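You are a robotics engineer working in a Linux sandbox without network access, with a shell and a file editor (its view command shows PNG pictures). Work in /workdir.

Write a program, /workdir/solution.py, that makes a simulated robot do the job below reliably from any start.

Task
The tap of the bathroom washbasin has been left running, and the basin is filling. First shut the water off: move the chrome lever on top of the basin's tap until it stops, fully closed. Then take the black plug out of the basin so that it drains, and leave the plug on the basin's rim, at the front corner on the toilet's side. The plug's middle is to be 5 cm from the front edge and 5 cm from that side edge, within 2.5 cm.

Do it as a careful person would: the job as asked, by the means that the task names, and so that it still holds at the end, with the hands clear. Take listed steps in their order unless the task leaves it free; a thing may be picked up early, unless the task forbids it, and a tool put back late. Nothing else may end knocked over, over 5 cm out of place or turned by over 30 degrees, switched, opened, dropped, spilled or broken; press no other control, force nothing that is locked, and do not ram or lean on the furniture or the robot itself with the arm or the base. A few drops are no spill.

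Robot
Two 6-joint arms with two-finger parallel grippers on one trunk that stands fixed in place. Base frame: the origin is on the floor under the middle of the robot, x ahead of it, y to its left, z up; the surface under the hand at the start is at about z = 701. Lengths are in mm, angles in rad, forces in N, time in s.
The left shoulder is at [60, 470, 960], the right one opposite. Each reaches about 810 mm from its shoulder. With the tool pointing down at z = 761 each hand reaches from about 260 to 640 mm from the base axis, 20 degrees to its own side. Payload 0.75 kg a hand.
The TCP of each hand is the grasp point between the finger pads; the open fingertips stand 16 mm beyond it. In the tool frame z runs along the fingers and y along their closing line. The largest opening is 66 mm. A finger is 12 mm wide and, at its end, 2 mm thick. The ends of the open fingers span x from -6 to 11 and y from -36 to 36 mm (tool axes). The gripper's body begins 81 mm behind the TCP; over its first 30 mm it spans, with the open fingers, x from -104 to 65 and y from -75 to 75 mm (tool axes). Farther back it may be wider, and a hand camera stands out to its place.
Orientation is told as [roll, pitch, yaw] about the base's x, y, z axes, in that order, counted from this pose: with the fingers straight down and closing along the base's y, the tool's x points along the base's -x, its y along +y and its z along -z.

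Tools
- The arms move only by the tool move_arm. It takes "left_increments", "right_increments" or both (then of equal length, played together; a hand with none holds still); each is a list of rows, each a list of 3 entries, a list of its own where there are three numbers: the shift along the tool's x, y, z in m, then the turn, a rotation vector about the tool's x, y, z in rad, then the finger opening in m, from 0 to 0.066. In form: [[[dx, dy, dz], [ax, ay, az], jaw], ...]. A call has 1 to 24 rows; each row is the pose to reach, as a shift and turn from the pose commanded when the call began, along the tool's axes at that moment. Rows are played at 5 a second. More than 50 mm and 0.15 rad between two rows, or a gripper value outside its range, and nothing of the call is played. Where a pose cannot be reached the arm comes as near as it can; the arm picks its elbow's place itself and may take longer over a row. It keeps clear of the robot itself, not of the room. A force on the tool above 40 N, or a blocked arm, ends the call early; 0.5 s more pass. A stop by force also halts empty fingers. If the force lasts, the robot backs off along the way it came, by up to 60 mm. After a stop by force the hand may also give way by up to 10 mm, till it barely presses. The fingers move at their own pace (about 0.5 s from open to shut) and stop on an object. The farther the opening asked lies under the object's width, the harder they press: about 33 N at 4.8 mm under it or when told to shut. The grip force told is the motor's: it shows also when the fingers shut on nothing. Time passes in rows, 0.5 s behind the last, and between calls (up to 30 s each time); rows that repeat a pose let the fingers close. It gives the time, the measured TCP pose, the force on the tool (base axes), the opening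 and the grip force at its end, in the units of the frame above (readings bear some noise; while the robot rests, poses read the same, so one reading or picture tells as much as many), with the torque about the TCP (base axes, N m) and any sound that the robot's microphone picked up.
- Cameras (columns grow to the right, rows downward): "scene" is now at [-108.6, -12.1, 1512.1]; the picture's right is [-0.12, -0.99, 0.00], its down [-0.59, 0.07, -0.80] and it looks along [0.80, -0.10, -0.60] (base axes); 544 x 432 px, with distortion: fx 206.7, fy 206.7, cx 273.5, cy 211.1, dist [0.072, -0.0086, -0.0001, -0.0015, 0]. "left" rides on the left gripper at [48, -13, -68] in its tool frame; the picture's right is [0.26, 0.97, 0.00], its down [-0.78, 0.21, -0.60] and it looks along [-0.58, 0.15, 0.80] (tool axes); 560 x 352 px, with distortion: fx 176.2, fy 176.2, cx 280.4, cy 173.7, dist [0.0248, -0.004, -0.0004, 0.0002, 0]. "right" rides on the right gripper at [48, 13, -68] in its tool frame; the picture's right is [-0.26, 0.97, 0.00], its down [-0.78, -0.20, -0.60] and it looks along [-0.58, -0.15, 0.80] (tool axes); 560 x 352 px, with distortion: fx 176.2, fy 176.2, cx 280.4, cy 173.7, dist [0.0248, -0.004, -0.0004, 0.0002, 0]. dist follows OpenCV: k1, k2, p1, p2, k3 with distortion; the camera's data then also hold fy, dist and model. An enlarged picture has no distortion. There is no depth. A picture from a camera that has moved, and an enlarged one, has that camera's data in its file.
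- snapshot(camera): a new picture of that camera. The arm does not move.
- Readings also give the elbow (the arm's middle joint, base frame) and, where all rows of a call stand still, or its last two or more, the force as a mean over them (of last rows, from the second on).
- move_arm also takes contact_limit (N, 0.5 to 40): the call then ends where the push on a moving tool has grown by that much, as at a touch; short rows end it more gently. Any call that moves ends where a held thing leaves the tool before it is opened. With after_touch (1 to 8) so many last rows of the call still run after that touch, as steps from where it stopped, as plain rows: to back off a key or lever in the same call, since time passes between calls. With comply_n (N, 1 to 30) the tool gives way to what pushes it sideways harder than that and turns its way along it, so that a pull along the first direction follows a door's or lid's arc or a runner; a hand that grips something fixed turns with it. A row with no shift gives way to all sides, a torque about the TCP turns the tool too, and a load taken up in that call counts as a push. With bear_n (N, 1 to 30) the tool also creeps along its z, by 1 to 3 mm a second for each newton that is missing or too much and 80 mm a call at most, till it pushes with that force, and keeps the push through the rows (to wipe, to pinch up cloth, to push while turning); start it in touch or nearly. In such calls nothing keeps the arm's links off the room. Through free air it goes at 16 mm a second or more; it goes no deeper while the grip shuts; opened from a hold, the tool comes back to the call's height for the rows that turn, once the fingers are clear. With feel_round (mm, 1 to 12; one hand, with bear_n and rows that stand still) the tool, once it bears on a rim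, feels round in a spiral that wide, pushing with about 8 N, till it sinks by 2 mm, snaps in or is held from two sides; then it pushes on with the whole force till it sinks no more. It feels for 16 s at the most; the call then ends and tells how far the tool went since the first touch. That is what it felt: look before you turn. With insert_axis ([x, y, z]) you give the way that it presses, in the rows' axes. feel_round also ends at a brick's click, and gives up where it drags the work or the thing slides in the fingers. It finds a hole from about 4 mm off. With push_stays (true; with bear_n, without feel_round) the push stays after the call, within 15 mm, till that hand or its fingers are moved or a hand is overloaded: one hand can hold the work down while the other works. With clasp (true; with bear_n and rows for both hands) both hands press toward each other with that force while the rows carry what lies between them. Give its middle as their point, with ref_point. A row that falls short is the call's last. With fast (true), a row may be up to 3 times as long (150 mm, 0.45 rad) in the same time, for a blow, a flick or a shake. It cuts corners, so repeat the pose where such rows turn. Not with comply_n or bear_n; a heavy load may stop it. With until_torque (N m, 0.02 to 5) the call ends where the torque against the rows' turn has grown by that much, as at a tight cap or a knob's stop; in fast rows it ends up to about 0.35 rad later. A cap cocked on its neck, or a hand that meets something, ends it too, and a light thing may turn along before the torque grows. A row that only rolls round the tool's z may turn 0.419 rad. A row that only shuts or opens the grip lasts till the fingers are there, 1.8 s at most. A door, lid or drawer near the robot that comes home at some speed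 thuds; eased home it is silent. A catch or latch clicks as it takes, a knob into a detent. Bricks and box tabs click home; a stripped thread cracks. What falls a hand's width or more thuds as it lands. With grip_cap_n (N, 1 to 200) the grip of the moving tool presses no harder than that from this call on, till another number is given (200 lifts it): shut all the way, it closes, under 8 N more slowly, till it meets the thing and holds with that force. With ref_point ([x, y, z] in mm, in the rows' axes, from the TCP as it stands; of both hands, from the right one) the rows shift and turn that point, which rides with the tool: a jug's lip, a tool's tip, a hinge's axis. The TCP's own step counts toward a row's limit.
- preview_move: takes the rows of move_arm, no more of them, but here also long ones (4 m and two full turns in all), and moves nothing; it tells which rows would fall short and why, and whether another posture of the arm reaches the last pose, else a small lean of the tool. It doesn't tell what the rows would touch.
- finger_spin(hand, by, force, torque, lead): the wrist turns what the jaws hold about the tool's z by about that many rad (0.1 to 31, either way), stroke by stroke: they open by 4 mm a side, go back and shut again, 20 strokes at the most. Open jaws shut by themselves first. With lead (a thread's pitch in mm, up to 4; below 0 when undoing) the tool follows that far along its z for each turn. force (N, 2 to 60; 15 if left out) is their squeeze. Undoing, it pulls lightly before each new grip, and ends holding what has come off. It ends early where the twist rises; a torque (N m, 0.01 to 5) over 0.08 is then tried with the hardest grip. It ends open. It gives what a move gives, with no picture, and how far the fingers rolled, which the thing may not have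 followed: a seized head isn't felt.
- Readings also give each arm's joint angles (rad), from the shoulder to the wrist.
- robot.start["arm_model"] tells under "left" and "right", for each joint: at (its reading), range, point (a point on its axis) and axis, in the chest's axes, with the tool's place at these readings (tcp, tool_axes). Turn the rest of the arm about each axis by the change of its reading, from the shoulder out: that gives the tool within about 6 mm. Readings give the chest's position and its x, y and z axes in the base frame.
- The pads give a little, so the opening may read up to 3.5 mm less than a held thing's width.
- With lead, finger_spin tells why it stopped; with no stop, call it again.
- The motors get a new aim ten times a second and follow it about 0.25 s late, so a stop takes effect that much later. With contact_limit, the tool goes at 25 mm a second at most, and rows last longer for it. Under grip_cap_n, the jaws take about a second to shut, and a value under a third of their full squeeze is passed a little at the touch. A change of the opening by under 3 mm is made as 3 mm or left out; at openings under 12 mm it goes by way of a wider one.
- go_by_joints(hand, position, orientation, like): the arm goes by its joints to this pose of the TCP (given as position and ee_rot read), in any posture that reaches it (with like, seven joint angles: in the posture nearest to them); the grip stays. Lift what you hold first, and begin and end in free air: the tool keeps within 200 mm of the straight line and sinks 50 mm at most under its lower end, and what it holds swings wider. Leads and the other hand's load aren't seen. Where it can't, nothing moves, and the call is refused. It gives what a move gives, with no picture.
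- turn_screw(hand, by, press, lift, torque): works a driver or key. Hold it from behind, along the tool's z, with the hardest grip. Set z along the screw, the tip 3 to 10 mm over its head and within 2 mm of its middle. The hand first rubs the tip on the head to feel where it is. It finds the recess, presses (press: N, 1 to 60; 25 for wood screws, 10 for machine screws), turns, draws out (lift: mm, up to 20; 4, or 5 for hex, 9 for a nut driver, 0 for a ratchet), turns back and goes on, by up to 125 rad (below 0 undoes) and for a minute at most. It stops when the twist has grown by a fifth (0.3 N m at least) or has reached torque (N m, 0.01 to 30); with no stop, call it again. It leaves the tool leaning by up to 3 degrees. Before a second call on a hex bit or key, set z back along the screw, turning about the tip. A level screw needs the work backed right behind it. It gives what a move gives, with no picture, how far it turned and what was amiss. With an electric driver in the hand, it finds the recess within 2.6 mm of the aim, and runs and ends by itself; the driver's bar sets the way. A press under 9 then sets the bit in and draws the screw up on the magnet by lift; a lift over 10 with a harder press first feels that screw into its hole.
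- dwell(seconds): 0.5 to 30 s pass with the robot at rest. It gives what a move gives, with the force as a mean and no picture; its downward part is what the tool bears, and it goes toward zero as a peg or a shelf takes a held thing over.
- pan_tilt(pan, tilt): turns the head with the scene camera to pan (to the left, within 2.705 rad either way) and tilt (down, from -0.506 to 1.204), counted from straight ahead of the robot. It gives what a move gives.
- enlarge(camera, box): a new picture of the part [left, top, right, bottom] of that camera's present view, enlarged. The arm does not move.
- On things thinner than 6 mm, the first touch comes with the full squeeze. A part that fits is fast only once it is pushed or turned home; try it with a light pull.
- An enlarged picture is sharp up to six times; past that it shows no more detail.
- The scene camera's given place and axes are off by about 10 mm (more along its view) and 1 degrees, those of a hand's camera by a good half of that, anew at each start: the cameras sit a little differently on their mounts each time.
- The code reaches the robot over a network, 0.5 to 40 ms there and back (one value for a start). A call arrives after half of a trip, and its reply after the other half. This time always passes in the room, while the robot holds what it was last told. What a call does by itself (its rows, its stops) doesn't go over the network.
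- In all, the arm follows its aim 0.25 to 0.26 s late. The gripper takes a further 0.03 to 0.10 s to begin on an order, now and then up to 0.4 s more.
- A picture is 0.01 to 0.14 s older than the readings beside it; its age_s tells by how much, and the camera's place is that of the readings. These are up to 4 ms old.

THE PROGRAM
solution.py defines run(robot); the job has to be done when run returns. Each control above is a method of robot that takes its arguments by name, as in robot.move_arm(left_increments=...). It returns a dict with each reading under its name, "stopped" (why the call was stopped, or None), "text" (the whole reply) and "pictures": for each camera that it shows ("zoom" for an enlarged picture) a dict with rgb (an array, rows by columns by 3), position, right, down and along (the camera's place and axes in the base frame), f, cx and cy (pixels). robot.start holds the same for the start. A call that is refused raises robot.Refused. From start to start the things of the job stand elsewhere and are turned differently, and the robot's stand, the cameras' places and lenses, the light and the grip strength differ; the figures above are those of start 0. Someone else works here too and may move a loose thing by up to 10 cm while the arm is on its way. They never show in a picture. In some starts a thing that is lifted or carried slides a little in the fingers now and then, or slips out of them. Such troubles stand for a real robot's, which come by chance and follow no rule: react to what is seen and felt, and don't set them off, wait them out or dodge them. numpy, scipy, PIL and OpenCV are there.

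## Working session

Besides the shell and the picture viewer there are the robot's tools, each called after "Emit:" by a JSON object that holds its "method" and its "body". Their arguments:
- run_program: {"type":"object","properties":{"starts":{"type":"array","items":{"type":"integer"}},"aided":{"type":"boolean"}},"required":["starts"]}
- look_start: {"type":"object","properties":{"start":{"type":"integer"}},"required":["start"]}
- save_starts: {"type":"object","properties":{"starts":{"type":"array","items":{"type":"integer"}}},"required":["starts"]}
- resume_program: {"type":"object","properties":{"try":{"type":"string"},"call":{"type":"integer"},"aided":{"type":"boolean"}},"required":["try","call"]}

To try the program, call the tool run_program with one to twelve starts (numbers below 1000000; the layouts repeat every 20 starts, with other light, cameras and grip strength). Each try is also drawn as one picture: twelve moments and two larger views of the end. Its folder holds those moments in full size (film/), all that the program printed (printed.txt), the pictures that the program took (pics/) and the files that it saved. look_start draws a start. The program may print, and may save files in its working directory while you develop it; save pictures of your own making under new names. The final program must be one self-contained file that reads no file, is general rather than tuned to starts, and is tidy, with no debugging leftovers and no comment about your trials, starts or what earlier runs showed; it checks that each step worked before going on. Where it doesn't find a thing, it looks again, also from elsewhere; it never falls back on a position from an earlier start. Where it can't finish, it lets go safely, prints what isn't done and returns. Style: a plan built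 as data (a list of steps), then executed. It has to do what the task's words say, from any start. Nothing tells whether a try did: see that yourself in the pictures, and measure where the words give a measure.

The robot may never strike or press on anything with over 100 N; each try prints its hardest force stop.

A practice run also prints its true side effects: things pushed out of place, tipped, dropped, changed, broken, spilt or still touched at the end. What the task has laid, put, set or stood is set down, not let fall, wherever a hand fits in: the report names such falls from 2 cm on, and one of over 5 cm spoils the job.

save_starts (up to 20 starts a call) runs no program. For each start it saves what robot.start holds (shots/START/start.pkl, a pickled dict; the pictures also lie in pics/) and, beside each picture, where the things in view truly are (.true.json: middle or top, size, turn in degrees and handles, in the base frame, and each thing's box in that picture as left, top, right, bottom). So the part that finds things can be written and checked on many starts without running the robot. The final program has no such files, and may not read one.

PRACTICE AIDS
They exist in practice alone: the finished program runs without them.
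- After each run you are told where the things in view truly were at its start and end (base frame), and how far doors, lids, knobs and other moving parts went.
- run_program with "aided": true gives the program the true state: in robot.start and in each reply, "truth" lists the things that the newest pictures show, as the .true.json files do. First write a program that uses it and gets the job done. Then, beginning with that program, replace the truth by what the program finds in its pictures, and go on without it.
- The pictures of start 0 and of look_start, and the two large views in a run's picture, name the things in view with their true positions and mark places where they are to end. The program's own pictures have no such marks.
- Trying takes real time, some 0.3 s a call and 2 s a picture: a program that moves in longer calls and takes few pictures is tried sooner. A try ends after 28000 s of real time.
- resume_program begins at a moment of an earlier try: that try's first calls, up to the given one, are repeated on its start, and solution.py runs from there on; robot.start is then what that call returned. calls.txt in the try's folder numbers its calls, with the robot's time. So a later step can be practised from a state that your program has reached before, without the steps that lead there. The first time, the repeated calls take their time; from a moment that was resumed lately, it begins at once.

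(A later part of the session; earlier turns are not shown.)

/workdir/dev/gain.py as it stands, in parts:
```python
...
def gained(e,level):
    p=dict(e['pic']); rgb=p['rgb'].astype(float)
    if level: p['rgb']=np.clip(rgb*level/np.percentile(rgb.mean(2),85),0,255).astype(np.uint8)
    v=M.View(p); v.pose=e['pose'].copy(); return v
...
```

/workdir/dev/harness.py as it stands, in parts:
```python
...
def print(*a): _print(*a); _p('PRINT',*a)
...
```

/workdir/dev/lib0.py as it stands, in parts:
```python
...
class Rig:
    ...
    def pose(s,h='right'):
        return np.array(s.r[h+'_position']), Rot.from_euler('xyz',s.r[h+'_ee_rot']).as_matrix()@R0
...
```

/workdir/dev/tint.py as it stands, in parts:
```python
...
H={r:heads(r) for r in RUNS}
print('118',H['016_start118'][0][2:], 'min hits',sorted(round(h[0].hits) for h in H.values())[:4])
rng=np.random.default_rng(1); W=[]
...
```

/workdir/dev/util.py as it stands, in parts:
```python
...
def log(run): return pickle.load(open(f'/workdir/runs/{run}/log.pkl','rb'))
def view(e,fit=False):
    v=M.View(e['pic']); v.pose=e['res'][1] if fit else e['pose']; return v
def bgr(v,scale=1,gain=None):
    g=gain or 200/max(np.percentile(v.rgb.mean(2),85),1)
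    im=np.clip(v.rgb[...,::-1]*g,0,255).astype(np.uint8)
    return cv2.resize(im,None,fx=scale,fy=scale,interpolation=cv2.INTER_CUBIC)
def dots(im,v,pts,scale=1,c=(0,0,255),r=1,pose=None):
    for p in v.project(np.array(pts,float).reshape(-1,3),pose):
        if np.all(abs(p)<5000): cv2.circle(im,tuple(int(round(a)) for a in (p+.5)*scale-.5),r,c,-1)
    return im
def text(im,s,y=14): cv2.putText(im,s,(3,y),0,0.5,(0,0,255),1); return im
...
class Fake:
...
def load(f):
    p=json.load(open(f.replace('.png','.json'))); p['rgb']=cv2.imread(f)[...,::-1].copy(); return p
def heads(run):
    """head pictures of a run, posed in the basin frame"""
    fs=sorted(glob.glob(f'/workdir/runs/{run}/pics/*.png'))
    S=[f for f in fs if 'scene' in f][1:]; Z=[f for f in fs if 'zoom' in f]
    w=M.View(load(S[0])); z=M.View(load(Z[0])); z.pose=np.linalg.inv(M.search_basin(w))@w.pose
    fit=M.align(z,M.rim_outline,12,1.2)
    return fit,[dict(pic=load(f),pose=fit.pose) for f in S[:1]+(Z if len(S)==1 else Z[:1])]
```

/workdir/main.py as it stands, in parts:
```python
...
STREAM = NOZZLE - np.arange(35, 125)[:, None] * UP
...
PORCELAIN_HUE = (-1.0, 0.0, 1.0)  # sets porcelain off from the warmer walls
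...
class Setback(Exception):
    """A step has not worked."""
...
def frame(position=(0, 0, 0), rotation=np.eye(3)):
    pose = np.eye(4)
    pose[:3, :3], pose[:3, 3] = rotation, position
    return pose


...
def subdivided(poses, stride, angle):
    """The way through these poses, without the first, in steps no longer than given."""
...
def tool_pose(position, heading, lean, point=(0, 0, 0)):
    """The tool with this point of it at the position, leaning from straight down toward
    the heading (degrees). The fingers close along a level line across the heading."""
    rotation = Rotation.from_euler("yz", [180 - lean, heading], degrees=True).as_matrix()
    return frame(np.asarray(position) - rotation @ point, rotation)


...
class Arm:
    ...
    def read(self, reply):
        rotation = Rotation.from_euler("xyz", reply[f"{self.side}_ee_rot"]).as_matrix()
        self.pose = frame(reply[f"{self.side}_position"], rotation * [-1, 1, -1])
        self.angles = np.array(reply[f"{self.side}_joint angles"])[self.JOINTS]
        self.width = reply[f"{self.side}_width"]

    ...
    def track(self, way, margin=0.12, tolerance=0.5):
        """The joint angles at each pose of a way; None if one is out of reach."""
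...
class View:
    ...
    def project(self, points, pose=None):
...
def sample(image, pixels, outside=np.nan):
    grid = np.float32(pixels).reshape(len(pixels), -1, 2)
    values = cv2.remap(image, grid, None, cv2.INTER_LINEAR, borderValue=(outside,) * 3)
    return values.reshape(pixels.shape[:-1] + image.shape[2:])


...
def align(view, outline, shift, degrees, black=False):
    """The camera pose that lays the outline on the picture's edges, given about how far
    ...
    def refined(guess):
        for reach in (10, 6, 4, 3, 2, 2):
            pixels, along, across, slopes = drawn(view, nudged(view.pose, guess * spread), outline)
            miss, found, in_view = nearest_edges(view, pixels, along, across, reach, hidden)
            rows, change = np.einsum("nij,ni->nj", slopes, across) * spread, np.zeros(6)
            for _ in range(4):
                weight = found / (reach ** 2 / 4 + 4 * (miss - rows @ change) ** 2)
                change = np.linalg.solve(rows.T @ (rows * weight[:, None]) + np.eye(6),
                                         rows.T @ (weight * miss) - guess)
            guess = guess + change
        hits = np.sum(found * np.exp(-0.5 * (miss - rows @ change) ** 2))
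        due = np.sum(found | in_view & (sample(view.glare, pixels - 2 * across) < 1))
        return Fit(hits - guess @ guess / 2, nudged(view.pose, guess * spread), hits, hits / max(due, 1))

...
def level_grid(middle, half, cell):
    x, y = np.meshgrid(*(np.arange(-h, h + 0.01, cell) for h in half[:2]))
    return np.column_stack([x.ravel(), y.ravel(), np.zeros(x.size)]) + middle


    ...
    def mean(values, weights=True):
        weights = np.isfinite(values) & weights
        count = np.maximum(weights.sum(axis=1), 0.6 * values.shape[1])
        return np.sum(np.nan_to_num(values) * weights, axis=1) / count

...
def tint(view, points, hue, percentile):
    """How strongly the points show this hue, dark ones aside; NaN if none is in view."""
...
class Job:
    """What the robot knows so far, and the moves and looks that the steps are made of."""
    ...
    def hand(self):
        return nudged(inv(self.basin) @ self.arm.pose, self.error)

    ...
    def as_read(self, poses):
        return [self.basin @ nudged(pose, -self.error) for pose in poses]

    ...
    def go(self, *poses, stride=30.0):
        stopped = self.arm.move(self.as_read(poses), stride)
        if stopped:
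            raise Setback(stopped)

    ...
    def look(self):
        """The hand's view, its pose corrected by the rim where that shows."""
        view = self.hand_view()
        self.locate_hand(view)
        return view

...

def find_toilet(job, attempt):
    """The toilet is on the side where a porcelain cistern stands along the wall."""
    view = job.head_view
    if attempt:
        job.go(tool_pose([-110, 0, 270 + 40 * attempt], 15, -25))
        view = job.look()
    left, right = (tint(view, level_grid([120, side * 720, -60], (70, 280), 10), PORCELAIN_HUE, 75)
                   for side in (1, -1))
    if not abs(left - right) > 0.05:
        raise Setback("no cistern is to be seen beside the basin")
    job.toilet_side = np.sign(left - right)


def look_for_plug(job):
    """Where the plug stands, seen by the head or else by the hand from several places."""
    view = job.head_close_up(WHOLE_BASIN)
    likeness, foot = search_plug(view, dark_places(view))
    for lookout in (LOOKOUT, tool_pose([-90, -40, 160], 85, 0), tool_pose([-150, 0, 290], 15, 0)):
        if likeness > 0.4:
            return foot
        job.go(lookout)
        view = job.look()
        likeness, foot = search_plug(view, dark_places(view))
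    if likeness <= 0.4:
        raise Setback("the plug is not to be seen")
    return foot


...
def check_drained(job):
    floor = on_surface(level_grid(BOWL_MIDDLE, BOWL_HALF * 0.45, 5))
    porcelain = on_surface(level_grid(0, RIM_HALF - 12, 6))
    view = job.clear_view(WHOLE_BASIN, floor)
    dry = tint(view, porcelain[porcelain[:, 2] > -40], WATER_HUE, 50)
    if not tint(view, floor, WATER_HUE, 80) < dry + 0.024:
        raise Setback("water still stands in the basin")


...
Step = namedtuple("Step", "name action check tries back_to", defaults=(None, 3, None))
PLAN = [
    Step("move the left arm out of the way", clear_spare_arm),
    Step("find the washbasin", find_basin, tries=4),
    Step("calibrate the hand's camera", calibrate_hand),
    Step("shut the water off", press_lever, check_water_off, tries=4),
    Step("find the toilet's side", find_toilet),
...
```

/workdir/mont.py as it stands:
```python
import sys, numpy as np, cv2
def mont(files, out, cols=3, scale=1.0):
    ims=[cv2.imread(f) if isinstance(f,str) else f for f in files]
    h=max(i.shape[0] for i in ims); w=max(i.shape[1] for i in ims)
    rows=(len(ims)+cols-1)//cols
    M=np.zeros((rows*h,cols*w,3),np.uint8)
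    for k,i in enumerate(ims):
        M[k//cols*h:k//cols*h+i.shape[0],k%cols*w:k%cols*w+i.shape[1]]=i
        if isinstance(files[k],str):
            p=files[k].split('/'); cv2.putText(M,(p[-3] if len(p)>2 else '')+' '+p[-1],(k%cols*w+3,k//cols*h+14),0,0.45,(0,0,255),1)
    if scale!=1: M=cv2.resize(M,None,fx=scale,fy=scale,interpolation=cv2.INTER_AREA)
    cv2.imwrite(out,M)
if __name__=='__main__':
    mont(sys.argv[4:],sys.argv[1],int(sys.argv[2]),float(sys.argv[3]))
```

```bash
cd /workdir && for d in runs/026_*; do echo -n "${d#runs/026_start}: "; awk '/ stream /{printf "s%s=%.3f ",$3,$4} /PROBE/{printf "wet=%s gl=%.2f ",$4,$6} / tint /&&$4=="0.0"{if(a==""){a=$6}else{printf "T%s=%.3f ",$3,a-$6;a=""}} / tint /&&$4=="1.4"{p=q;q=$6;c=$3} END{printf "drain%s=%.3f\n",c,q-p}' $d/out.txt; done; cd dev; python3 - <<'E'
from util import *
ims=[]
for r in ('118','112','114'):
    L=log('026_start'+r)
    e=[e for e in L if e['kind']=='stream'][0]; v=view(e); ims.append(text(dots(bgr(v),v,M.STREAM[[0,-1]]),r))
    for e in [e for e in L if e['kind']=='tints'][4:8:2]:
        v=view(e); im=bgr(v)
        for s in (1,-1): dots(im,v,M.level_grid([120,s*720,-60],(70,280),35))
        ims.append(im)
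mont(ims,'/workdir/pics/a.png',3,0.9)
E
```

```text
112: s560=0.069 wet=0.040 gl=0.00 s544=0.003 s560=0.000 wet=-0.008 gl=1.00 T544=0.115 drain544=0.008
114: s560=0.111 wet=0.038 gl=0.00 s544=0.004 s560=0.005 wet=0.038 gl=0.00 T544=0.112 drain544=0.002
118: s560=0.113 wet=0.037 gl=0.00 s560=0.010 s560=0.009 wet=0.014 gl=0.00 T544=0.109 drain560=0.012
239: s560=0.055 wet=0.024 gl=0.00 s560=0.005 s560=0.004 wet=0.027 gl=0.12 T544=0.124 drain560=0.021
241: s560=0.110 wet=0.036 gl=0.00 s560=0.004 s560=0.003 wet=0.010 gl=0.00 T544=0.129 drain560=0.011
261: s560=0.065 wet=0.038 gl=0.00 s544=0.006 s560=0.002 wet=0.024 gl=0.70 T544=0.118 drain544=0.010
5121: s560=0.111 wet=0.037 gl=0.00 s544=0.006 s560=0.005 wet=0.010 gl=0.00 T544=0.114 drain560=0.009
70309: s560=0.060 wet=0.040 gl=0.00 s544=0.002 s560=0.007 wet=0.038 gl=0.00 T544=0.127 drain544=0.003
```

View /workdir/pics/a.png

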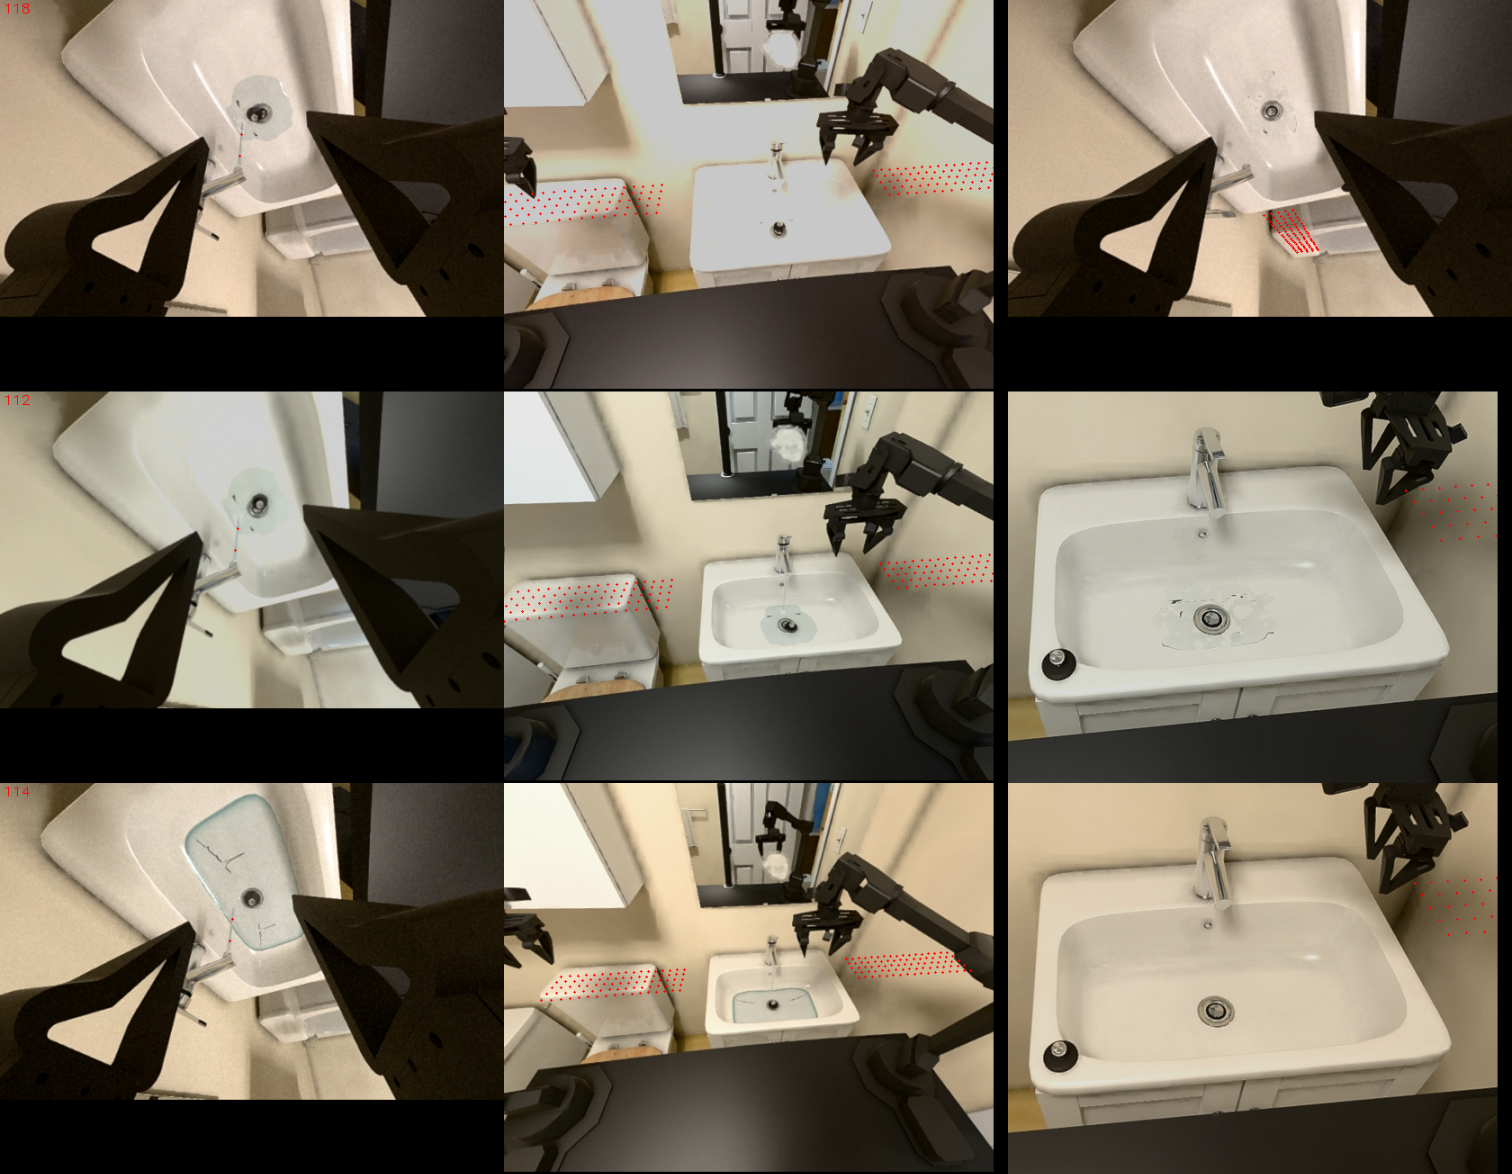

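```bash
cd /workdir/dev && python3 - <<'E'
from gain import *
for n in (0,1,8):
    j=M.Job(Fake(n)); T={o['name']:o for o in json.load(open(f'/workdir/shots/{n}/pics/000_scene.true.json'))} if 0 else None
    j.basin=M.frame([{0:497,1:447,8:547}[n],{0:-180,1:-180,8:-230}[n],840])
    print(n,[j.arm.track(j.as_read(M.subdivided([j.hand,M.LOOKOUT,M.tool_pose(p,h,l)],30,.11))) is not None for p,h,l in (([-110,0,310],15,-25),([-150,-30,290],15,0),([-50,0,265],15,0),([-50,0,265],35,0),([-50,0,265],-5,0),([-100,0,290],25,0))])
RUNS=[d.split('/')[-2] for d in sorted(glob.glob('/workdir/runs/0[12][46]*/log.pkl'))]
for k in (2,3):
  o=[]
  for r in RUNS:
    e=[e for e in log(r) if e['kind'].startswith('align')][k+(k==3 and r[:3]=='026')]; v=view(e,True)
    G=[M.level_grid([120,s*720,-60],(70,280),10) for s in (1,-1)]
    a,b=(M.tint(v,g,M.PORCELAIN_HUE,75) for g in G)
    o.append([a-b]+[np.mean(M.sample(v.gray,v.project(g),0)>.4) for g in G])
  print(np.array(o).T)
for level in (0,320):
  o=[]
  for r in RUNS:
    for e in [e for e in log(r) if e['kind'].startswith('align')][3:]:
        f=M.align(gained(e,level),M.rim_outline,5,2); pt=np.r_[(-174,255,0) if e['pose'][1,3]>120 else (-26,0,-139),1]
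        err=np.linalg.norm((f.pose@np.linalg.inv(e['res'][1])@pt-pt)[:3])
        if f.hits<33 and not level or err>9: o.append((f.hits,f.merit,f.share,err))
  print(level,np.array(o).round(1).tolist())
print(heads('016_start118')[0].merit)
E
```

```text
0 [False, True, True, True, True, True]
1 [False, True, True, True, True, True]
8 [False, True, False, False, False, True]
[[-0.15  0.15  0.1    nan   nan   nan -0.   -0.     nan  0.11  0.   -0.    0.17  0.17  0.02  0.11   nan  0.12   nan   nan]
 [ 0.    0.09  0.23  0.    0.    0.    0.01  0.    0.    0.07  0.    0.    0.02  0.09  0.    0.09  0.    0.02  0.    0.  ]
 [ 0.91  0.62  0.66  0.67  0.89  0.58  0.75  0.64  0.7   0.71  0.62  0.74  0.64  0.8   0.62  0.69  0.63  0.7   0.73  0.67]]
[[-0.01  0.01  0.    0.01  0.    0.   -0.03  0.01 -0.    0.01  0.01  0.    0.02  0.    0.    0.01  0.    0.01  0.01  0.  ]
 [ 0.2   0.2   0.24  0.19  0.24  0.15  0.19  0.21  0.23  0.22  0.19  0.18  0.22  0.23  0.27  0.16  0.15  0.2   0.18  0.15]
 [ 0.58  0.62  0.54  0.53  0.52  0.52  0.55  0.53  0.5   0.62  0.51  0.6   0.58  0.57  0.55  0.59  0.57  0.6   0.63  0.61]]
0 [[28.6, 27.4, 0.9, 0.0], [32.3, 32.1, 0.7, 0.0], [25.8, 25.5, 0.6, 0.0], [28.5, 27.0, 0.9, 0.0]]
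320 [[10.9, 10.9, 0.9, 9.2], [37.8, 34.6, 0.7, 34.7], [18.9, 14.7, 0.6, 15.4], [14.4, 14.0, 0.9, 10.6]]
135.65837628021998
```

```bash
cd /workdir && python3 - <<'E'
s=open('main.py').read()
def rep(a,b):
    global s
    assert s.count(a)==1,a
    s=s.replace(a,b)
rep('''        due = np.sum(found | in_view & (sample(view.glare, pixels - 2 * across) < 1))
''','''        drowned = ~found * sample(view.glare, pixels - 2 * across, 0)
        due = np.sum(in_view * (1 - 0.6 * drowned))
''')
a=s.index('def find_toilet'); b=s.index('def look_for_plug')
s=s[:a]+'''def find_toilet(job, attempt):
    """The toilet is on the side where a porcelain cistern stands along the wall. The head
    looks for it first, then the hand."""
    def porcelain(side):
        if attempt:
            job.go(tool_pose([-120, 0, 260 + 30 * attempt], 15 + side * 50, 0))
        cistern = level_grid([120, side * 720, -60], (70, 280), 10)
        return tint(job.look() if attempt else job.head_view, cistern, PORCELAIN_HUE, 75)

    lead = porcelain(1) - porcelain(-1)
    if not abs(lead) > 0.05:
        raise Setback("no cistern is to be seen beside the basin")
    job.toilet_side = np.sign(lead)


'''+s[b:]
rep("dry + 0.024","dry + 0.027")
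open('main.py','w').write(s)
E
cat > dev/handlook.py <<'E'

def _toil(job,_a):
    for a in (1,2):
        try: find_toilet(job,a)
        except Setback as e: print('toil',e)
PLAN.insert(4,Step('toil',_toil))
E
cat main.py dev/harness.py dev/handlook.py > solution.py; cd dev; python3 gain.py | tail -9|head -7; python3 - <<'E'
from gain import *
for n in (0,1,8,6,10):
    j=M.Job(Fake(n))
    j.basin=M.frame([{0:497,1:447,8:547,6:447,10:547}[n],{0:-180,1:-180,8:-230,6:-230,10:-180}[n],840])
    print(n,[j.arm.track(j.as_read(M.subdivided([j.hand,M.LOOKOUT,M.tool_pose([-120,0,z],h,0)],30,.11))) is not None for z in (290,320) for h in (65,-35)])
print(heads('016_start118')[0][2:])
E
```

```text
level 320
  head       n 12 ok 12 hits 132/146 share 0.64/0.67 err(ok) med 0.8 max 2.0  err(all) max 2.0
  finger     n 12 ok 12 hits 45/47 share 0.94/0.98 err(ok) med 0.2 max 0.4  err(all) max 0.4
  calib      n 12 ok 12 hits 90/128 share 0.63/0.74 err(ok) med 3.9 max 7.7  err(all) max 7.7
  lever      n 12 ok 12 hits 45/64 share 0.54/0.65 err(ok) med 2.8 max 4.8  err(all) max 4.8
  entry      n 16 ok 14 hits 11/54 share 0.54/0.72 err(ok) med 2.2 max 34.7  err(all) max 34.7
  corner     n 12 ok 5 hits 11/21 share 0.28/0.49 err(ok) med 2.7 max 4.4  err(all) max 15.4
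0 [True, True, True, True]
1 [True, True, True, True]
8 [True, True, False, False]
6 [True, True, True, True]
10 [True, True, False, False]
(np.float64(136.2367938617916), np.float64(0.6408881374462048))
```

```bash
cd /workdir && sed -i 's/260 + 30 \* attempt/310 - 30 * attempt/' main.py && cat main.py dev/harness.py dev/handlook.py > solution.py
```

```text
(no output)
```

Emit:
{"method": "run_program", "body": {"starts": [118,348,211,349,330,255], "aided": true}}

```text
start 118: the program ran to its end; ended at 92 s after 64 calls; force stops 0; side effects: none; picture: runs/027_start118/film.png
truly, at the start (base frame, mm): bathroom basin lever middle [578.0, -180.0, 991.0], turned to 20.0 degrees (shut 0.0, open 22.0); plug middle [439.0, -188.0, 714.0], turned 84.0 degrees; vanity unit middle [447.0, -180.0, 420.0], turned -90.0 degrees
truly, at the end (base frame, mm): bathroom basin lever middle [573.0, -180.0, 986.0], turned to -0.0 degrees (shut 0.0, open 22.0); plug middle [272.0, 73.0, 853.0], turned 147.0 degrees; vanity unit middle [447.0, -180.0, 420.0], turned -90.0 degrees; medicine cabinet right door middle [479.0, 463.0, 1524.0], turned to 0.0 degrees (shut 0.0, open 105.0)
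truly, parts that move: bathroom basin lever turns from 0 (shut) to 22 (open) degrees: 20 at the start, -0 to 20 on the way, -0 at the end; medicine cabinet right door turns from 0 (shut) to 105 (open) degrees: 0 at the start, 0 to 0 on the way, 0 at the end; right vanity unit door turns from 0 (shut) to 108 (open) degrees: 0 at the start, 0 to 0 on the way, 0 at the end; left vanity unit door turns from 0 (shut) to 108 (open) degrees: 0 at the start, 0 to 0 on the way, 0 at the end
Could not take the plug out: the plug is no longer where it was.
Done: the water is off, the basin has drained and the plug is on the rim.

start 348: the program ran to its end; ended at 86 s after 57 calls; force stops 0; side effects: none; picture: runs/027_start348/film.png
truly, at the start (base frame, mm): bathroom basin lever middle [678.0, -230.0, 991.0], turned to 20.0 degrees (shut 0.0, open 22.0); plug middle [511.0, -218.0, 714.0], turned 88.0 degrees; vanity unit middle [547.0, -230.0, 420.0], turned -90.0 degrees
truly, at the end (base frame, mm): bathroom basin lever middle [673.0, -230.0, 986.0], turned to -0.0 degrees (shut 0.0, open 22.0); plug middle [373.0, 27.0, 853.0], turned 111.0 degrees; vanity unit middle [547.0, -230.0, 420.0], turned -90.0 degrees
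truly, parts that move: bathroom basin lever turns from 0 (shut) to 22 (open) degrees: 20 at the start, -0 to 20 on the way, -0 at the end; left vanity unit door turns from 0 (shut) to 108 (open) degrees: 0 at the start, 0 to 0 on the way, 0 at the end; right vanity unit door turns from 0 (shut) to 108 (open) degrees: 0 at the start, 0 to 0 on the way, 0 at the end
Could not take the plug out: the plug is no longer where it was.
Done: the water is off, the basin has drained and the plug is on the rim.

start 211: the program ran to its end; ended at 77 s after 52 calls; force stops 0; side effects: none; picture: runs/027_start211/film.png
truly, at the start (base frame, mm): bathroom basin lever middle [578.0, -180.0, 991.0], turned to 20.0 degrees (shut 0.0, open 22.0); plug middle [432.0, -162.0, 714.0], turned 173.0 degrees; vanity unit middle [447.0, -180.0, 420.0], turned -90.0 degrees; medicine cabinet right door middle [479.0, 463.0, 1524.0], turned to 0.0 degrees (shut 0.0, open 105.0)
truly, at the end (base frame, mm): bathroom basin lever middle [573.0, -180.0, 986.0], turned to -0.0 degrees (shut 0.0, open 22.0); plug middle [272.0, 71.0, 853.0], turned -173.0 degrees; vanity unit middle [447.0, -180.0, 420.0], turned -90.0 degrees; medicine cabinet right door middle [479.0, 463.0, 1524.0], turned to 0.0 degrees (shut 0.0, open 105.0)
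truly, parts that move: bathroom basin lever turns from 0 (shut) to 22 (open) degrees: 20 at the start, -0 to 20 on the way, -0 at the end; medicine cabinet right door turns from 0 (shut) to 105 (open) degrees: 0 at the start, 0 to 0 on the way, 0 at the end; left vanity unit door turns from 0 (shut) to 108 (open) degrees: 0 at the start, 0 to 0 on the way, 0 at the end; right vanity unit door turns from 0 (shut) to 108 (open) degrees: 0 at the start, 0 to 0 on the way, 0 at the end
Done: the water is off, the basin has drained and the plug is on the rim.

start 349: the program ran to its end; ended at 75 s after 52 calls; force stops 0; side effects: none; picture: runs/027_start349/film.png
truly, at the start (base frame, mm): bathroom basin lever middle [578.0, -180.0, 991.0], turned to 20.0 degrees (shut 0.0, open 22.0); plug middle [421.0, -180.0, 714.0], turned 0.0 degrees; vanity unit middle [447.0, -180.0, 420.0], turned -90.0 degrees
truly, at the end (base frame, mm): bathroom basin lever middle [573.0, -180.0, 986.0], turned to -0.0 degrees (shut 0.0, open 22.0); plug middle [276.0, 74.0, 853.0], turned -14.0 degrees; vanity unit middle [447.0, -180.0, 420.0], turned -90.0 degrees; medicine cabinet right door middle [479.0, 463.0, 1524.0], turned to 0.0 degrees (shut 0.0, open 105.0)
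truly, parts that move: bathroom basin lever turns from 0 (shut) to 22 (open) degrees: 20 at the start, -0 to 20 on the way, -0 at the end; medicine cabinet right door turns from 0 (shut) to 105 (open) degrees: 0 at the start, 0 to 0 on the way, 0 at the end; left vanity unit door turns from 0 (shut) to 108 (open) degrees: 0 at the start, 0 to 0 on the way, 0 at the end; right vanity unit door turns from 0 (shut) to 108 (open) degrees: 0 at the start, 0 to 0 on the way, 0 at the end
Done: the water is off, the basin has drained and the plug is on the rim.

start 330: the program ran to its end; ended at 74 s after 51 calls; force stops 0; side effects: none; picture: runs/027_start330/film.png
truly, at the start (base frame, mm): bathroom basin lever middle [678.0, -180.0, 991.0], turned to 20.0 degrees (shut 0.0, open 22.0); plug middle [521.0, -180.0, 714.0], turned 0.0 degrees; vanity unit middle [547.0, -180.0, 420.0], turned -90.0 degrees; bathroom light switch middle [244.0, -649.0, 1204.0], turned to 50.0 degrees (shut 0.0, open 50.0)
truly, at the end (base frame, mm): bathroom basin lever middle [673.0, -180.0, 986.0], turned to -0.0 degrees (shut 0.0, open 22.0); plug middle [375.0, 74.0, 853.0], turned -15.0 degrees; vanity unit middle [547.0, -180.0, 420.0], turned -90.0 degrees
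truly, parts that move: bathroom basin lever turns from 0 (shut) to 22 (open) degrees: 20 at the start, -0 to 20 on the way, -0 at the end; bathroom light switch turns from 0 (shut) to 50 (open) degrees: 50 at the start, 50 to 50 on the way, 50 at the end; left vanity unit door turns from 0 (shut) to 108 (open) degrees: 0 at the start, 0 to 0 on the way, 0 at the end; right vanity unit door turns from 0 (shut) to 108 (open) degrees: 0 at the start, 0 to 0 on the way, 0 at the end
Done: the water is off, the basin has drained and the plug is on the rim.

start 255: the program ran to its end; ended at 78 s after 54 calls; force stops 0; side effects: none; picture: runs/027_start255/film.png
truly, at the start (base frame, mm): bathroom basin lever middle [628.0, -230.0, 991.0], turned to 20.0 degrees (shut 0.0, open 22.0); plug middle [477.0, -238.0, 714.0], turned -90.0 degrees; vanity unit middle [497.0, -230.0, 420.0], turned -90.0 degrees; medicine cabinet right door middle [529.0, 413.0, 1524.0], turned to 0.0 degrees (shut 0.0, open 105.0)
truly, at the end (base frame, mm): bathroom basin lever middle [623.0, -230.0, 986.0], turned to -0.0 degrees (shut 0.0, open 22.0); plug middle [325.0, 24.0, 853.0], turned -106.0 degrees; vanity unit middle [497.0, -230.0, 420.0], turned -90.0 degrees; medicine cabinet right door middle [529.0, 413.0, 1524.0], turned to 0.0 degrees (shut 0.0, open 105.0)
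truly, parts that move: bathroom basin lever turns from 0 (shut) to 22 (open) degrees: 20 at the start, -0 to 20 on the way, -0 at the end; medicine cabinet right door turns from 0 (shut) to 105 (open) degrees: 0 at the start, 0 to 0 on the way, 0 at the end; right vanity unit door turns from 0 (shut) to 108 (open) degrees: 0 at the start, 0 to 0 on the way, 0 at the end; left vanity unit door turns from 0 (shut) to 108 (open) degrees: 0 at the start, 0 to 0 on the way, 0 at the end
Done: the water is off, the basin has drained and the plug is on the rim.
```

```bash
cd /workdir && for d in runs/027_*; do echo -n "${d#runs/027_start}: "; awk '/ stream /{printf "s%s=%.3f ",$3,$4} / tint /&&$4=="0.0"{if(a==""){a=$6}else{printf "T%s=%.3f ",$3,a-$6;a=""}} / tint /&&$4=="1.4"{p=q;q=$6;c=$3} END{printf "drain%s=%.3f\n",c,q-p}' $d/out.txt; done
```

```text
118: s560=0.010 T560=0.145 T560=0.141 T544=0.109 drain560=0.012
211: s544=0.005 T560=0.117 T560=0.115 T544=0.111 drain544=0.009
255: s544=0.007 T560=0.130 T560=0.129 T544=0.116 drain560=0.003
330: s544=0.007 T560=0.132 T560=0.131 T544=0.119 drain544=0.007
348: s544=0.002 T560=0.148 T560=0.145 T544=0.119 drain544=0.009
349: s544=0.004 T560=0.133 T560=0.134 T544=0.129 drain544=0.005
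```

```bash
cd /workdir && python3 - <<'E'
import ast,re,collections
s=open('main.py').read(); t=ast.parse(s)
names=set()
for n in ast.walk(t):
    if isinstance(n,(ast.FunctionDef,ast.ClassDef)): names.add(n.name)
    if isinstance(n,ast.Name) and isinstance(n.ctx,ast.Store): names.add(n.id)
    if isinstance(n,ast.Attribute) and isinstance(n.ctx,ast.Store): names.add(n.attr)
    if isinstance(n,ast.alias): names.add(n.asname or n.name)
print('used once:',[n for n in names if len(re.findall(r'\b'+n+r'\b',s))<2])
print('longest line',max(map(len,s.splitlines())), 'lines',s.count('\n'))
print(re.findall(r'.*(?:truth|open\(|pickle|debug|trial|TODO).*',s))
E
cp main.py solution.py && cp main.py dev/main_v28.py
```

```text
used once: ['run']
longest line 105 lines 872
[]
```

Emit:
{"method": "run_program", "body": {"starts": [81000,81001,81002,81003,81004,81005,81006,81007,81008,81009,81010,81011]}}

```text
start 81000: the program ran to its end; ended at 57 s after 43 calls; force stops 0; side effects: none; picture: runs/028_start81000/film.png
truly, at the start (base frame, mm): bathroom basin lever middle [628.0, -180.0, 991.0], turned to 20.0 degrees (shut 0.0, open 22.0); plug middle [475.0, -183.0, 714.0], turned 92.0 degrees; vanity unit middle [497.0, -180.0, 420.0], turned -90.0 degrees; medicine cabinet right door middle [529.0, 463.0, 1524.0], turned to 0.0 degrees (shut 0.0, open 105.0)
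truly, at the end (base frame, mm): bathroom basin lever middle [623.0, -180.0, 986.0], turned to -0.0 degrees (shut 0.0, open 22.0); plug middle [324.0, 76.0, 853.0], turned 75.0 degrees; vanity unit middle [497.0, -180.0, 420.0], turned -90.0 degrees; medicine cabinet right door middle [529.0, 463.0, 1524.0], turned to 0.0 degrees (shut 0.0, open 105.0)
truly, parts that move: bathroom basin lever turns from 0 (shut) to 22 (open) degrees: 20 at the start, -0 to 20 on the way, -0 at the end; medicine cabinet right door turns from 0 (shut) to 105 (open) degrees: 0 at the start, 0 to 0 on the way, 0 at the end; left vanity unit door turns from 0 (shut) to 108 (open) degrees: 0 at the start, 0 to 0 on the way, 0 at the end; right vanity unit door turns from 0 (shut) to 108 (open) degrees: 0 at the start, 0 to 0 on the way, 0 at the end
Done: the water is off, the basin has drained and the plug is on the rim.

start 81001: the program ran to its end; ended at 61 s after 44 calls; force stops 0; side effects: none; picture: runs/028_start81001/film.png
truly, at the start (base frame, mm): bathroom basin lever middle [578.0, -180.0, 991.0], turned to 20.0 degrees (shut 0.0, open 22.0); plug middle [435.0, -176.0, 714.0], turned -88.0 degrees; vanity unit middle [447.0, -180.0, 420.0], turned -90.0 degrees
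truly, at the end (base frame, mm): bathroom basin lever middle [573.0, -180.0, 986.0], turned to -0.0 degrees (shut 0.0, open 22.0); plug middle [275.0, 77.0, 853.0], turned -89.0 degrees; vanity unit middle [447.0, -180.0, 420.0], turned -90.0 degrees; medicine cabinet right door middle [479.0, 463.0, 1524.0], turned to 0.0 degrees (shut 0.0, open 105.0)
truly, parts that move: bathroom basin lever turns from 0 (shut) to 22 (open) degrees: 20 at the start, -0 to 20 on the way, -0 at the end; medicine cabinet right door turns from 0 (shut) to 105 (open) degrees: 0 at the start, 0 to 0 on the way, 0 at the end; left vanity unit door turns from 0 (shut) to 108 (open) degrees: 0 at the start, 0 to 0 on the way, 0 at the end; right vanity unit door turns from 0 (shut) to 108 (open) degrees: 0 at the start, 0 to 0 on the way, 0 at the end
Done: the water is off, the basin has drained and the plug is on the rim.

start 81002: the program ran to its end; ended at 136 s after 95 calls; force stops 0; side effects: none; picture: runs/028_start81002/film.png
truly, at the start (base frame, mm): bathroom basin lever middle [628.0, -230.0, 991.0], turned to 20.0 degrees (shut 0.0, open 22.0); plug middle [486.0, -242.0, 714.0], turned 89.0 degrees; vanity unit middle [497.0, -230.0, 420.0], turned -90.0 degrees; medicine cabinet right door middle [529.0, 413.0, 1524.0], turned to 0.0 degrees (shut 0.0, open 105.0); bathroom light switch middle [194.0, -699.0, 1204.0], turned to 50.0 degrees (shut 0.0, open 50.0)
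truly, at the end (base frame, mm): bathroom basin lever middle [623.0, -230.0, 986.0], turned to -0.0 degrees (shut 0.0, open 22.0); plug middle [322.0, 26.0, 853.0], turned 71.0 degrees; vanity unit middle [497.0, -230.0, 420.0], turned -90.0 degrees; medicine cabinet right door middle [529.0, 413.0, 1524.0], turned to 0.0 degrees (shut 0.0, open 105.0)
truly, parts that move: bathroom basin lever turns from 0 (shut) to 22 (open) degrees: 20 at the start, -0 to 20 on the way, -0 at the end; medicine cabinet right door turns from 0 (shut) to 105 (open) degrees: 0 at the start, 0 to 0 on the way, 0 at the end; bathroom light switch turns from 0 (shut) to 50 (open) degrees: 50 at the start, 50 to 50 on the way, 50 at the end; right vanity unit door turns from 0 (shut) to 108 (open) degrees: 0 at the start, 0 to 0 on the way, 0 at the end; left vanity unit door turns from 0 (shut) to 108 (open) degrees: 0 at the start, 0 to 0 on the way, 0 at the end
Could not leave the plug on the rim's corner: the plug has to be taken anew for that.
Could not take the plug out: the plug is no longer where it was.
Could not leave the plug on the rim's corner: the plug has to be taken anew for that.
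Done: the water is off, the basin has drained and the plug is on the rim.

start 81003: the program ran to its end; ended at 93 s after 68 calls; force stops 0; side effects: none; picture: runs/028_start81003/film.png
truly, at the start (base frame, mm): bathroom basin lever middle [628.0, -230.0, 991.0], turned to 20.0 degrees (shut 0.0, open 22.0); plug middle [486.0, -243.0, 714.0], turned -91.0 degrees; vanity unit middle [497.0, -230.0, 420.0], turned -90.0 degrees; bathroom light switch middle [194.0, -699.0, 1204.0], turned to 50.0 degrees (shut 0.0, open 50.0); medicine cabinet right door middle [529.0, 413.0, 1524.0], turned to 0.0 degrees (shut 0.0, open 105.0)
truly, at the end (base frame, mm): bathroom basin lever middle [623.0, -230.0, 986.0], turned to -0.0 degrees (shut 0.0, open 22.0); plug middle [323.0, 22.0, 853.0], turned -106.0 degrees; vanity unit middle [497.0, -230.0, 420.0], turned -90.0 degrees; medicine cabinet right door middle [529.0, 413.0, 1524.0], turned to 0.0 degrees (shut 0.0, open 105.0)
truly, parts that move: bathroom basin lever turns from 0 (shut) to 22 (open) degrees: 20 at the start, -0 to 20 on the way, -0 at the end; bathroom light switch turns from 0 (shut) to 50 (open) degrees: 50 at the start, 50 to 50 on the way, 50 at the end; medicine cabinet right door turns from 0 (shut) to 105 (open) degrees: 0 at the start, 0 to 0 on the way, 0 at the end; right vanity unit door turns from 0 (shut) to 108 (open) degrees: 0 at the start, 0 to 0 on the way, 0 at the end; left vanity unit door turns from 0 (shut) to 108 (open) degrees: 0 at the start, 0 to 0 on the way, 0 at the end
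Could not leave the plug on the rim's corner: the plug has to be taken anew for that.
Done: the water is off, the basin has drained and the plug is on the rim.

start 81004: the program ran to its end; ended at 57 s after 42 calls; force stops 0; side effects: none; picture: runs/028_start81004/film.png
truly, at the start (base frame, mm): bathroom basin lever middle [578.0, -180.0, 991.0], turned to 20.0 degrees (shut 0.0, open 22.0); plug middle [421.0, -180.0, 714.0], turned 0.0 degrees; vanity unit middle [447.0, -180.0, 420.0], turned -90.0 degrees; medicine cabinet right door middle [479.0, 463.0, 1524.0], turned to 0.0 degrees (shut 0.0, open 105.0)
truly, at the end (base frame, mm): bathroom basin lever middle [573.0, -180.0, 986.0], turned to -0.0 degrees (shut 0.0, open 22.0); plug middle [273.0, 74.0, 853.0], turned -27.0 degrees; vanity unit middle [447.0, -180.0, 420.0], turned -90.0 degrees; medicine cabinet right door middle [479.0, 463.0, 1524.0], turned to 0.0 degrees (shut 0.0, open 105.0)
truly, parts that move: bathroom basin lever turns from 0 (shut) to 22 (open) degrees: 20 at the start, -0 to 20 on the way, -0 at the end; medicine cabinet right door turns from 0 (shut) to 105 (open) degrees: 0 at the start, 0 to 0 on the way, 0 at the end; left vanity unit door turns from 0 (shut) to 108 (open) degrees: 0 at the start, 0 to 0 on the way, 0 at the end; right vanity unit door turns from 0 (shut) to 108 (open) degrees: 0 at the start, 0 to 0 on the way, 0 at the end
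Done: the water is off, the basin has drained and the plug is on the rim.

start 81005: the program ran to its end; ended at 66 s after 51 calls; force stops 0; side effects: none; picture: runs/028_start81005/film.png
truly, at the start (base frame, mm): bathroom basin lever middle [578.0, -180.0, 991.0], turned to 20.0 degrees (shut 0.0, open 22.0); plug middle [407.0, -184.0, 714.0], turned 90.0 degrees; vanity unit middle [447.0, -180.0, 420.0], turned -90.0 degrees; medicine cabinet right door middle [479.0, 463.0, 1524.0], turned to 0.0 degrees (shut 0.0, open 105.0)
truly, at the end (base frame, mm): bathroom basin lever middle [573.0, -180.0, 986.0], turned to -0.0 degrees (shut 0.0, open 22.0); plug middle [270.0, 71.0, 853.0], turned 30.0 degrees; vanity unit middle [447.0, -180.0, 420.0], turned -90.0 degrees; medicine cabinet right door middle [479.0, 463.0, 1524.0], turned to 0.0 degrees (shut 0.0, open 105.0)
truly, parts that move: bathroom basin lever turns from 0 (shut) to 22 (open) degrees: 20 at the start, -0 to 20 on the way, -0 at the end; medicine cabinet right door turns from 0 (shut) to 105 (open) degrees: 0 at the start, 0 to 0 on the way, 0 at the end; left vanity unit door turns from 0 (shut) to 108 (open) degrees: 0 at the start, 0 to 0 on the way, 0 at the end; right vanity unit door turns from 0 (shut) to 108 (open) degrees: 0 at the start, 0 to 0 on the way, 0 at the end
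Could not take the plug out: the plug is no longer where it was.
Done: the water is off, the basin has drained and the plug is on the rim.

start 81006: the program ran to its end; ended at 62 s after 46 calls; force stops 0; side effects: none; picture: runs/028_start81006/film.png
truly, at the start (base frame, mm): bathroom basin lever middle [578.0, -230.0, 991.0], turned to 20.0 degrees (shut 0.0, open 22.0); plug middle [421.0, -230.0, 714.0], turned 0.0 degrees; vanity unit middle [447.0, -230.0, 420.0], turned -90.0 degrees; bathroom light switch middle [144.0, -699.0, 1204.0], turned to 50.0 degrees (shut 0.0, open 50.0); medicine cabinet right door middle [479.0, 413.0, 1524.0], turned to 0.0 degrees (shut 0.0, open 105.0)
truly, at the end (base frame, mm): bathroom basin lever middle [573.0, -230.0, 986.0], turned to -0.0 degrees (shut 0.0, open 22.0); plug middle [274.0, 24.0, 853.0], turned -15.0 degrees; vanity unit middle [447.0, -230.0, 420.0], turned -90.0 degrees; medicine cabinet right door middle [479.0, 413.0, 1524.0], turned to 0.0 degrees (shut 0.0, open 105.0)
truly, parts that move: bathroom basin lever turns from 0 (shut) to 22 (open) degrees: 20 at the start, -0 to 20 on the way, -0 at the end; bathroom light switch turns from 0 (shut) to 50 (open) degrees: 50 at the start, 50 to 50 on the way, 50 at the end; medicine cabinet right door turns from 0 (shut) to 105 (open) degrees: 0 at the start, 0 to 0 on the way, 0 at the end; right vanity unit door turns from 0 (shut) to 108 (open) degrees: 0 at the start, 0 to 0 on the way, 0 at the end; left vanity unit door turns from 0 (shut) to 108 (open) degrees: 0 at the start, 0 to 0 on the way, 0 at the end
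Done: the water is off, the basin has drained and the plug is on the rim.

start 81007: the program ran to its end; ended at 56 s after 43 calls; force stops 0; side effects: none; picture: runs/028_start81007/film.png
truly, at the start (base frame, mm): bathroom basin lever middle [578.0, -180.0, 991.0], turned to 20.0 degrees (shut 0.0, open 22.0); plug middle [416.0, -176.0, 714.0], turned 175.0 degrees; vanity unit middle [447.0, -180.0, 420.0], turned -90.0 degrees; medicine cabinet right door middle [479.0, 463.0, 1524.0], turned to 0.0 degrees (shut 0.0, open 105.0)
truly, at the end (base frame, mm): bathroom basin lever middle [573.0, -180.0, 986.0], turned to -0.0 degrees (shut 0.0, open 22.0); plug middle [272.0, 74.0, 853.0], turned 160.0 degrees; vanity unit middle [447.0, -180.0, 420.0], turned -90.0 degrees; medicine cabinet right door middle [479.0, 463.0, 1524.0], turned to 0.0 degrees (shut 0.0, open 105.0)
truly, parts that move: bathroom basin lever turns from 0 (shut) to 22 (open) degrees: 20 at the start, -0 to 20 on the way, -0 at the end; medicine cabinet right door turns from 0 (shut) to 105 (open) degrees: 0 at the start, 0 to 0 on the way, 0 at the end; left vanity unit door turns from 0 (shut) to 108 (open) degrees: 0 at the start, 0 to 0 on the way, 0 at the end; right vanity unit door turns from 0 (shut) to 108 (open) degrees: 0 at the start, 0 to 0 on the way, 0 at the end
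Done: the water is off, the basin has drained and the plug is on the rim.

start 81008: the program ran to its end; ended at 59 s after 43 calls; force stops 0; side effects: none; picture: runs/028_start81008/film.png
truly, at the start (base frame, mm): bathroom basin lever middle [678.0, -230.0, 991.0], turned to 20.0 degrees (shut 0.0, open 22.0); plug middle [511.0, -218.0, 714.0], turned 88.0 degrees; vanity unit middle [547.0, -230.0, 420.0], turned -90.0 degrees; bathroom light switch middle [244.0, -699.0, 1204.0], turned to 50.0 degrees (shut 0.0, open 50.0)
truly, at the end (base frame, mm): bathroom basin lever middle [673.0, -230.0, 986.0], turned to -0.0 degrees (shut 0.0, open 22.0); plug middle [374.0, 22.0, 853.0], turned 79.0 degrees; vanity unit middle [547.0, -230.0, 420.0], turned -90.0 degrees
truly, parts that move: bathroom basin lever turns from 0 (shut) to 22 (open) degrees: 20 at the start, -0 to 20 on the way, -0 at the end; bathroom light switch turns from 0 (shut) to 50 (open) degrees: 50 at the start, 50 to 50 on the way, 50 at the end; left vanity unit door turns from 0 (shut) to 108 (open) degrees: 0 at the start, 0 to 0 on the way, 0 at the end; right vanity unit door turns from 0 (shut) to 108 (open) degrees: 0 at the start, 0 to 0 on the way, 0 at the end
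Done: the water is off, the basin has drained and the plug is on the rim.

start 81009: the program ran to its end; ended at 60 s after 44 calls; force stops 0; side effects: none; picture: runs/028_start81009/film.png
truly, at the start (base frame, mm): bathroom basin lever middle [578.0, -180.0, 991.0], turned to 20.0 degrees (shut 0.0, open 22.0); plug middle [421.0, -180.0, 714.0], turned 0.0 degrees; vanity unit middle [447.0, -180.0, 420.0], turned -90.0 degrees; medicine cabinet right door middle [479.0, 463.0, 1524.0], turned to 0.0 degrees (shut 0.0, open 105.0)
truly, at the end (base frame, mm): bathroom basin lever middle [573.0, -180.0, 986.0], turned to -0.0 degrees (shut 0.0, open 22.0); plug middle [275.0, 77.0, 853.0], turned -14.0 degrees; vanity unit middle [447.0, -180.0, 420.0], turned -90.0 degrees; medicine cabinet right door middle [479.0, 463.0, 1524.0], turned to 0.0 degrees (shut 0.0, open 105.0)
truly, parts that move: bathroom basin lever turns from 0 (shut) to 22 (open) degrees: 20 at the start, -0 to 20 on the way, -0 at the end; medicine cabinet right door turns from 0 (shut) to 105 (open) degrees: 0 at the start, 0 to 0 on the way, 0 at the end; left vanity unit door turns from 0 (shut) to 108 (open) degrees: 0 at the start, 0 to 0 on the way, 0 at the end; right vanity unit door turns from 0 (shut) to 108 (open) degrees: 0 at the start, 0 to 0 on the way, 0 at the end
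Done: the water is off, the basin has drained and the plug is on the rim.

start 81010: the program ran to its end; ended at 61 s after 44 calls; force stops 0; side effects: none; picture: runs/028_start81010/film.png
truly, at the start (base frame, mm): bathroom basin lever middle [678.0, -180.0, 991.0], turned to 20.0 degrees (shut 0.0, open 22.0); plug middle [521.0, -180.0, 714.0], turned 0.0 degrees; vanity unit middle [547.0, -180.0, 420.0], turned -90.0 degrees; bathroom light switch middle [244.0, -649.0, 1204.0], turned to 50.0 degrees (shut 0.0, open 50.0)
truly, at the end (base frame, mm): bathroom basin lever middle [673.0, -180.0, 986.0], turned to -0.0 degrees (shut 0.0, open 22.0); plug middle [376.0, 81.0, 853.0], turned -7.0 degrees; vanity unit middle [547.0, -180.0, 420.0], turned -90.0 degrees; bathroom light switch middle [244.0, -649.0, 1204.0], turned to 50.0 degrees (shut 0.0, open 50.0)
truly, parts that move: bathroom basin lever turns from 0 (shut) to 22 (open) degrees: 20 at the start, -0 to 20 on the way, -0 at the end; bathroom light switch turns from 0 (shut) to 50 (open) degrees: 50 at the start, 50 to 50 on the way, 50 at the end; left vanity unit door turns from 0 (shut) to 108 (open) degrees: 0 at the start, 0 to 0 on the way, 0 at the end; right vanity unit door turns from 0 (shut) to 108 (open) degrees: 0 at the start, 0 to 0 on the way, 0 at the end
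Done: the water is off, the basin has drained and the plug is on the rim.

start 81011: the program ran to its end; ended at 60 s after 44 calls; force stops 0; side effects: none; picture: runs/028_start81011/film.png
truly, at the start (base frame, mm): bathroom basin lever middle [578.0, -180.0, 991.0], turned to 20.0 degrees (shut 0.0, open 22.0); plug middle [432.0, -162.0, 714.0], turned 173.0 degrees; vanity unit middle [447.0, -180.0, 420.0], turned -90.0 degrees
truly, at the end (base frame, mm): bathroom basin lever middle [573.0, -180.0, 986.0], turned to -0.0 degrees (shut 0.0, open 22.0); plug middle [274.0, 77.0, 853.0], turned -172.0 degrees; vanity unit middle [447.0, -180.0, 420.0], turned -90.0 degrees; medicine cabinet right door middle [479.0, 463.0, 1524.0], turned to 0.0 degrees (shut 0.0, open 105.0)
truly, parts that move: bathroom basin lever turns from 0 (shut) to 22 (open) degrees: 20 at the start, -0 to 20 on the way, -0 at the end; medicine cabinet right door turns from 0 (shut) to 105 (open) degrees: 0 at the start, 0 to 0 on the way, 0 at the end; left vanity unit door turns from 0 (shut) to 108 (open) degrees: 0 at the start, 0 to 0 on the way, 0 at the end; right vanity unit door turns from 0 (shut) to 108 (open) degrees: 0 at the start, 0 to 0 on the way, 0 at the end
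Done: the water is off, the basin has drained and the plug is on the rim.
```

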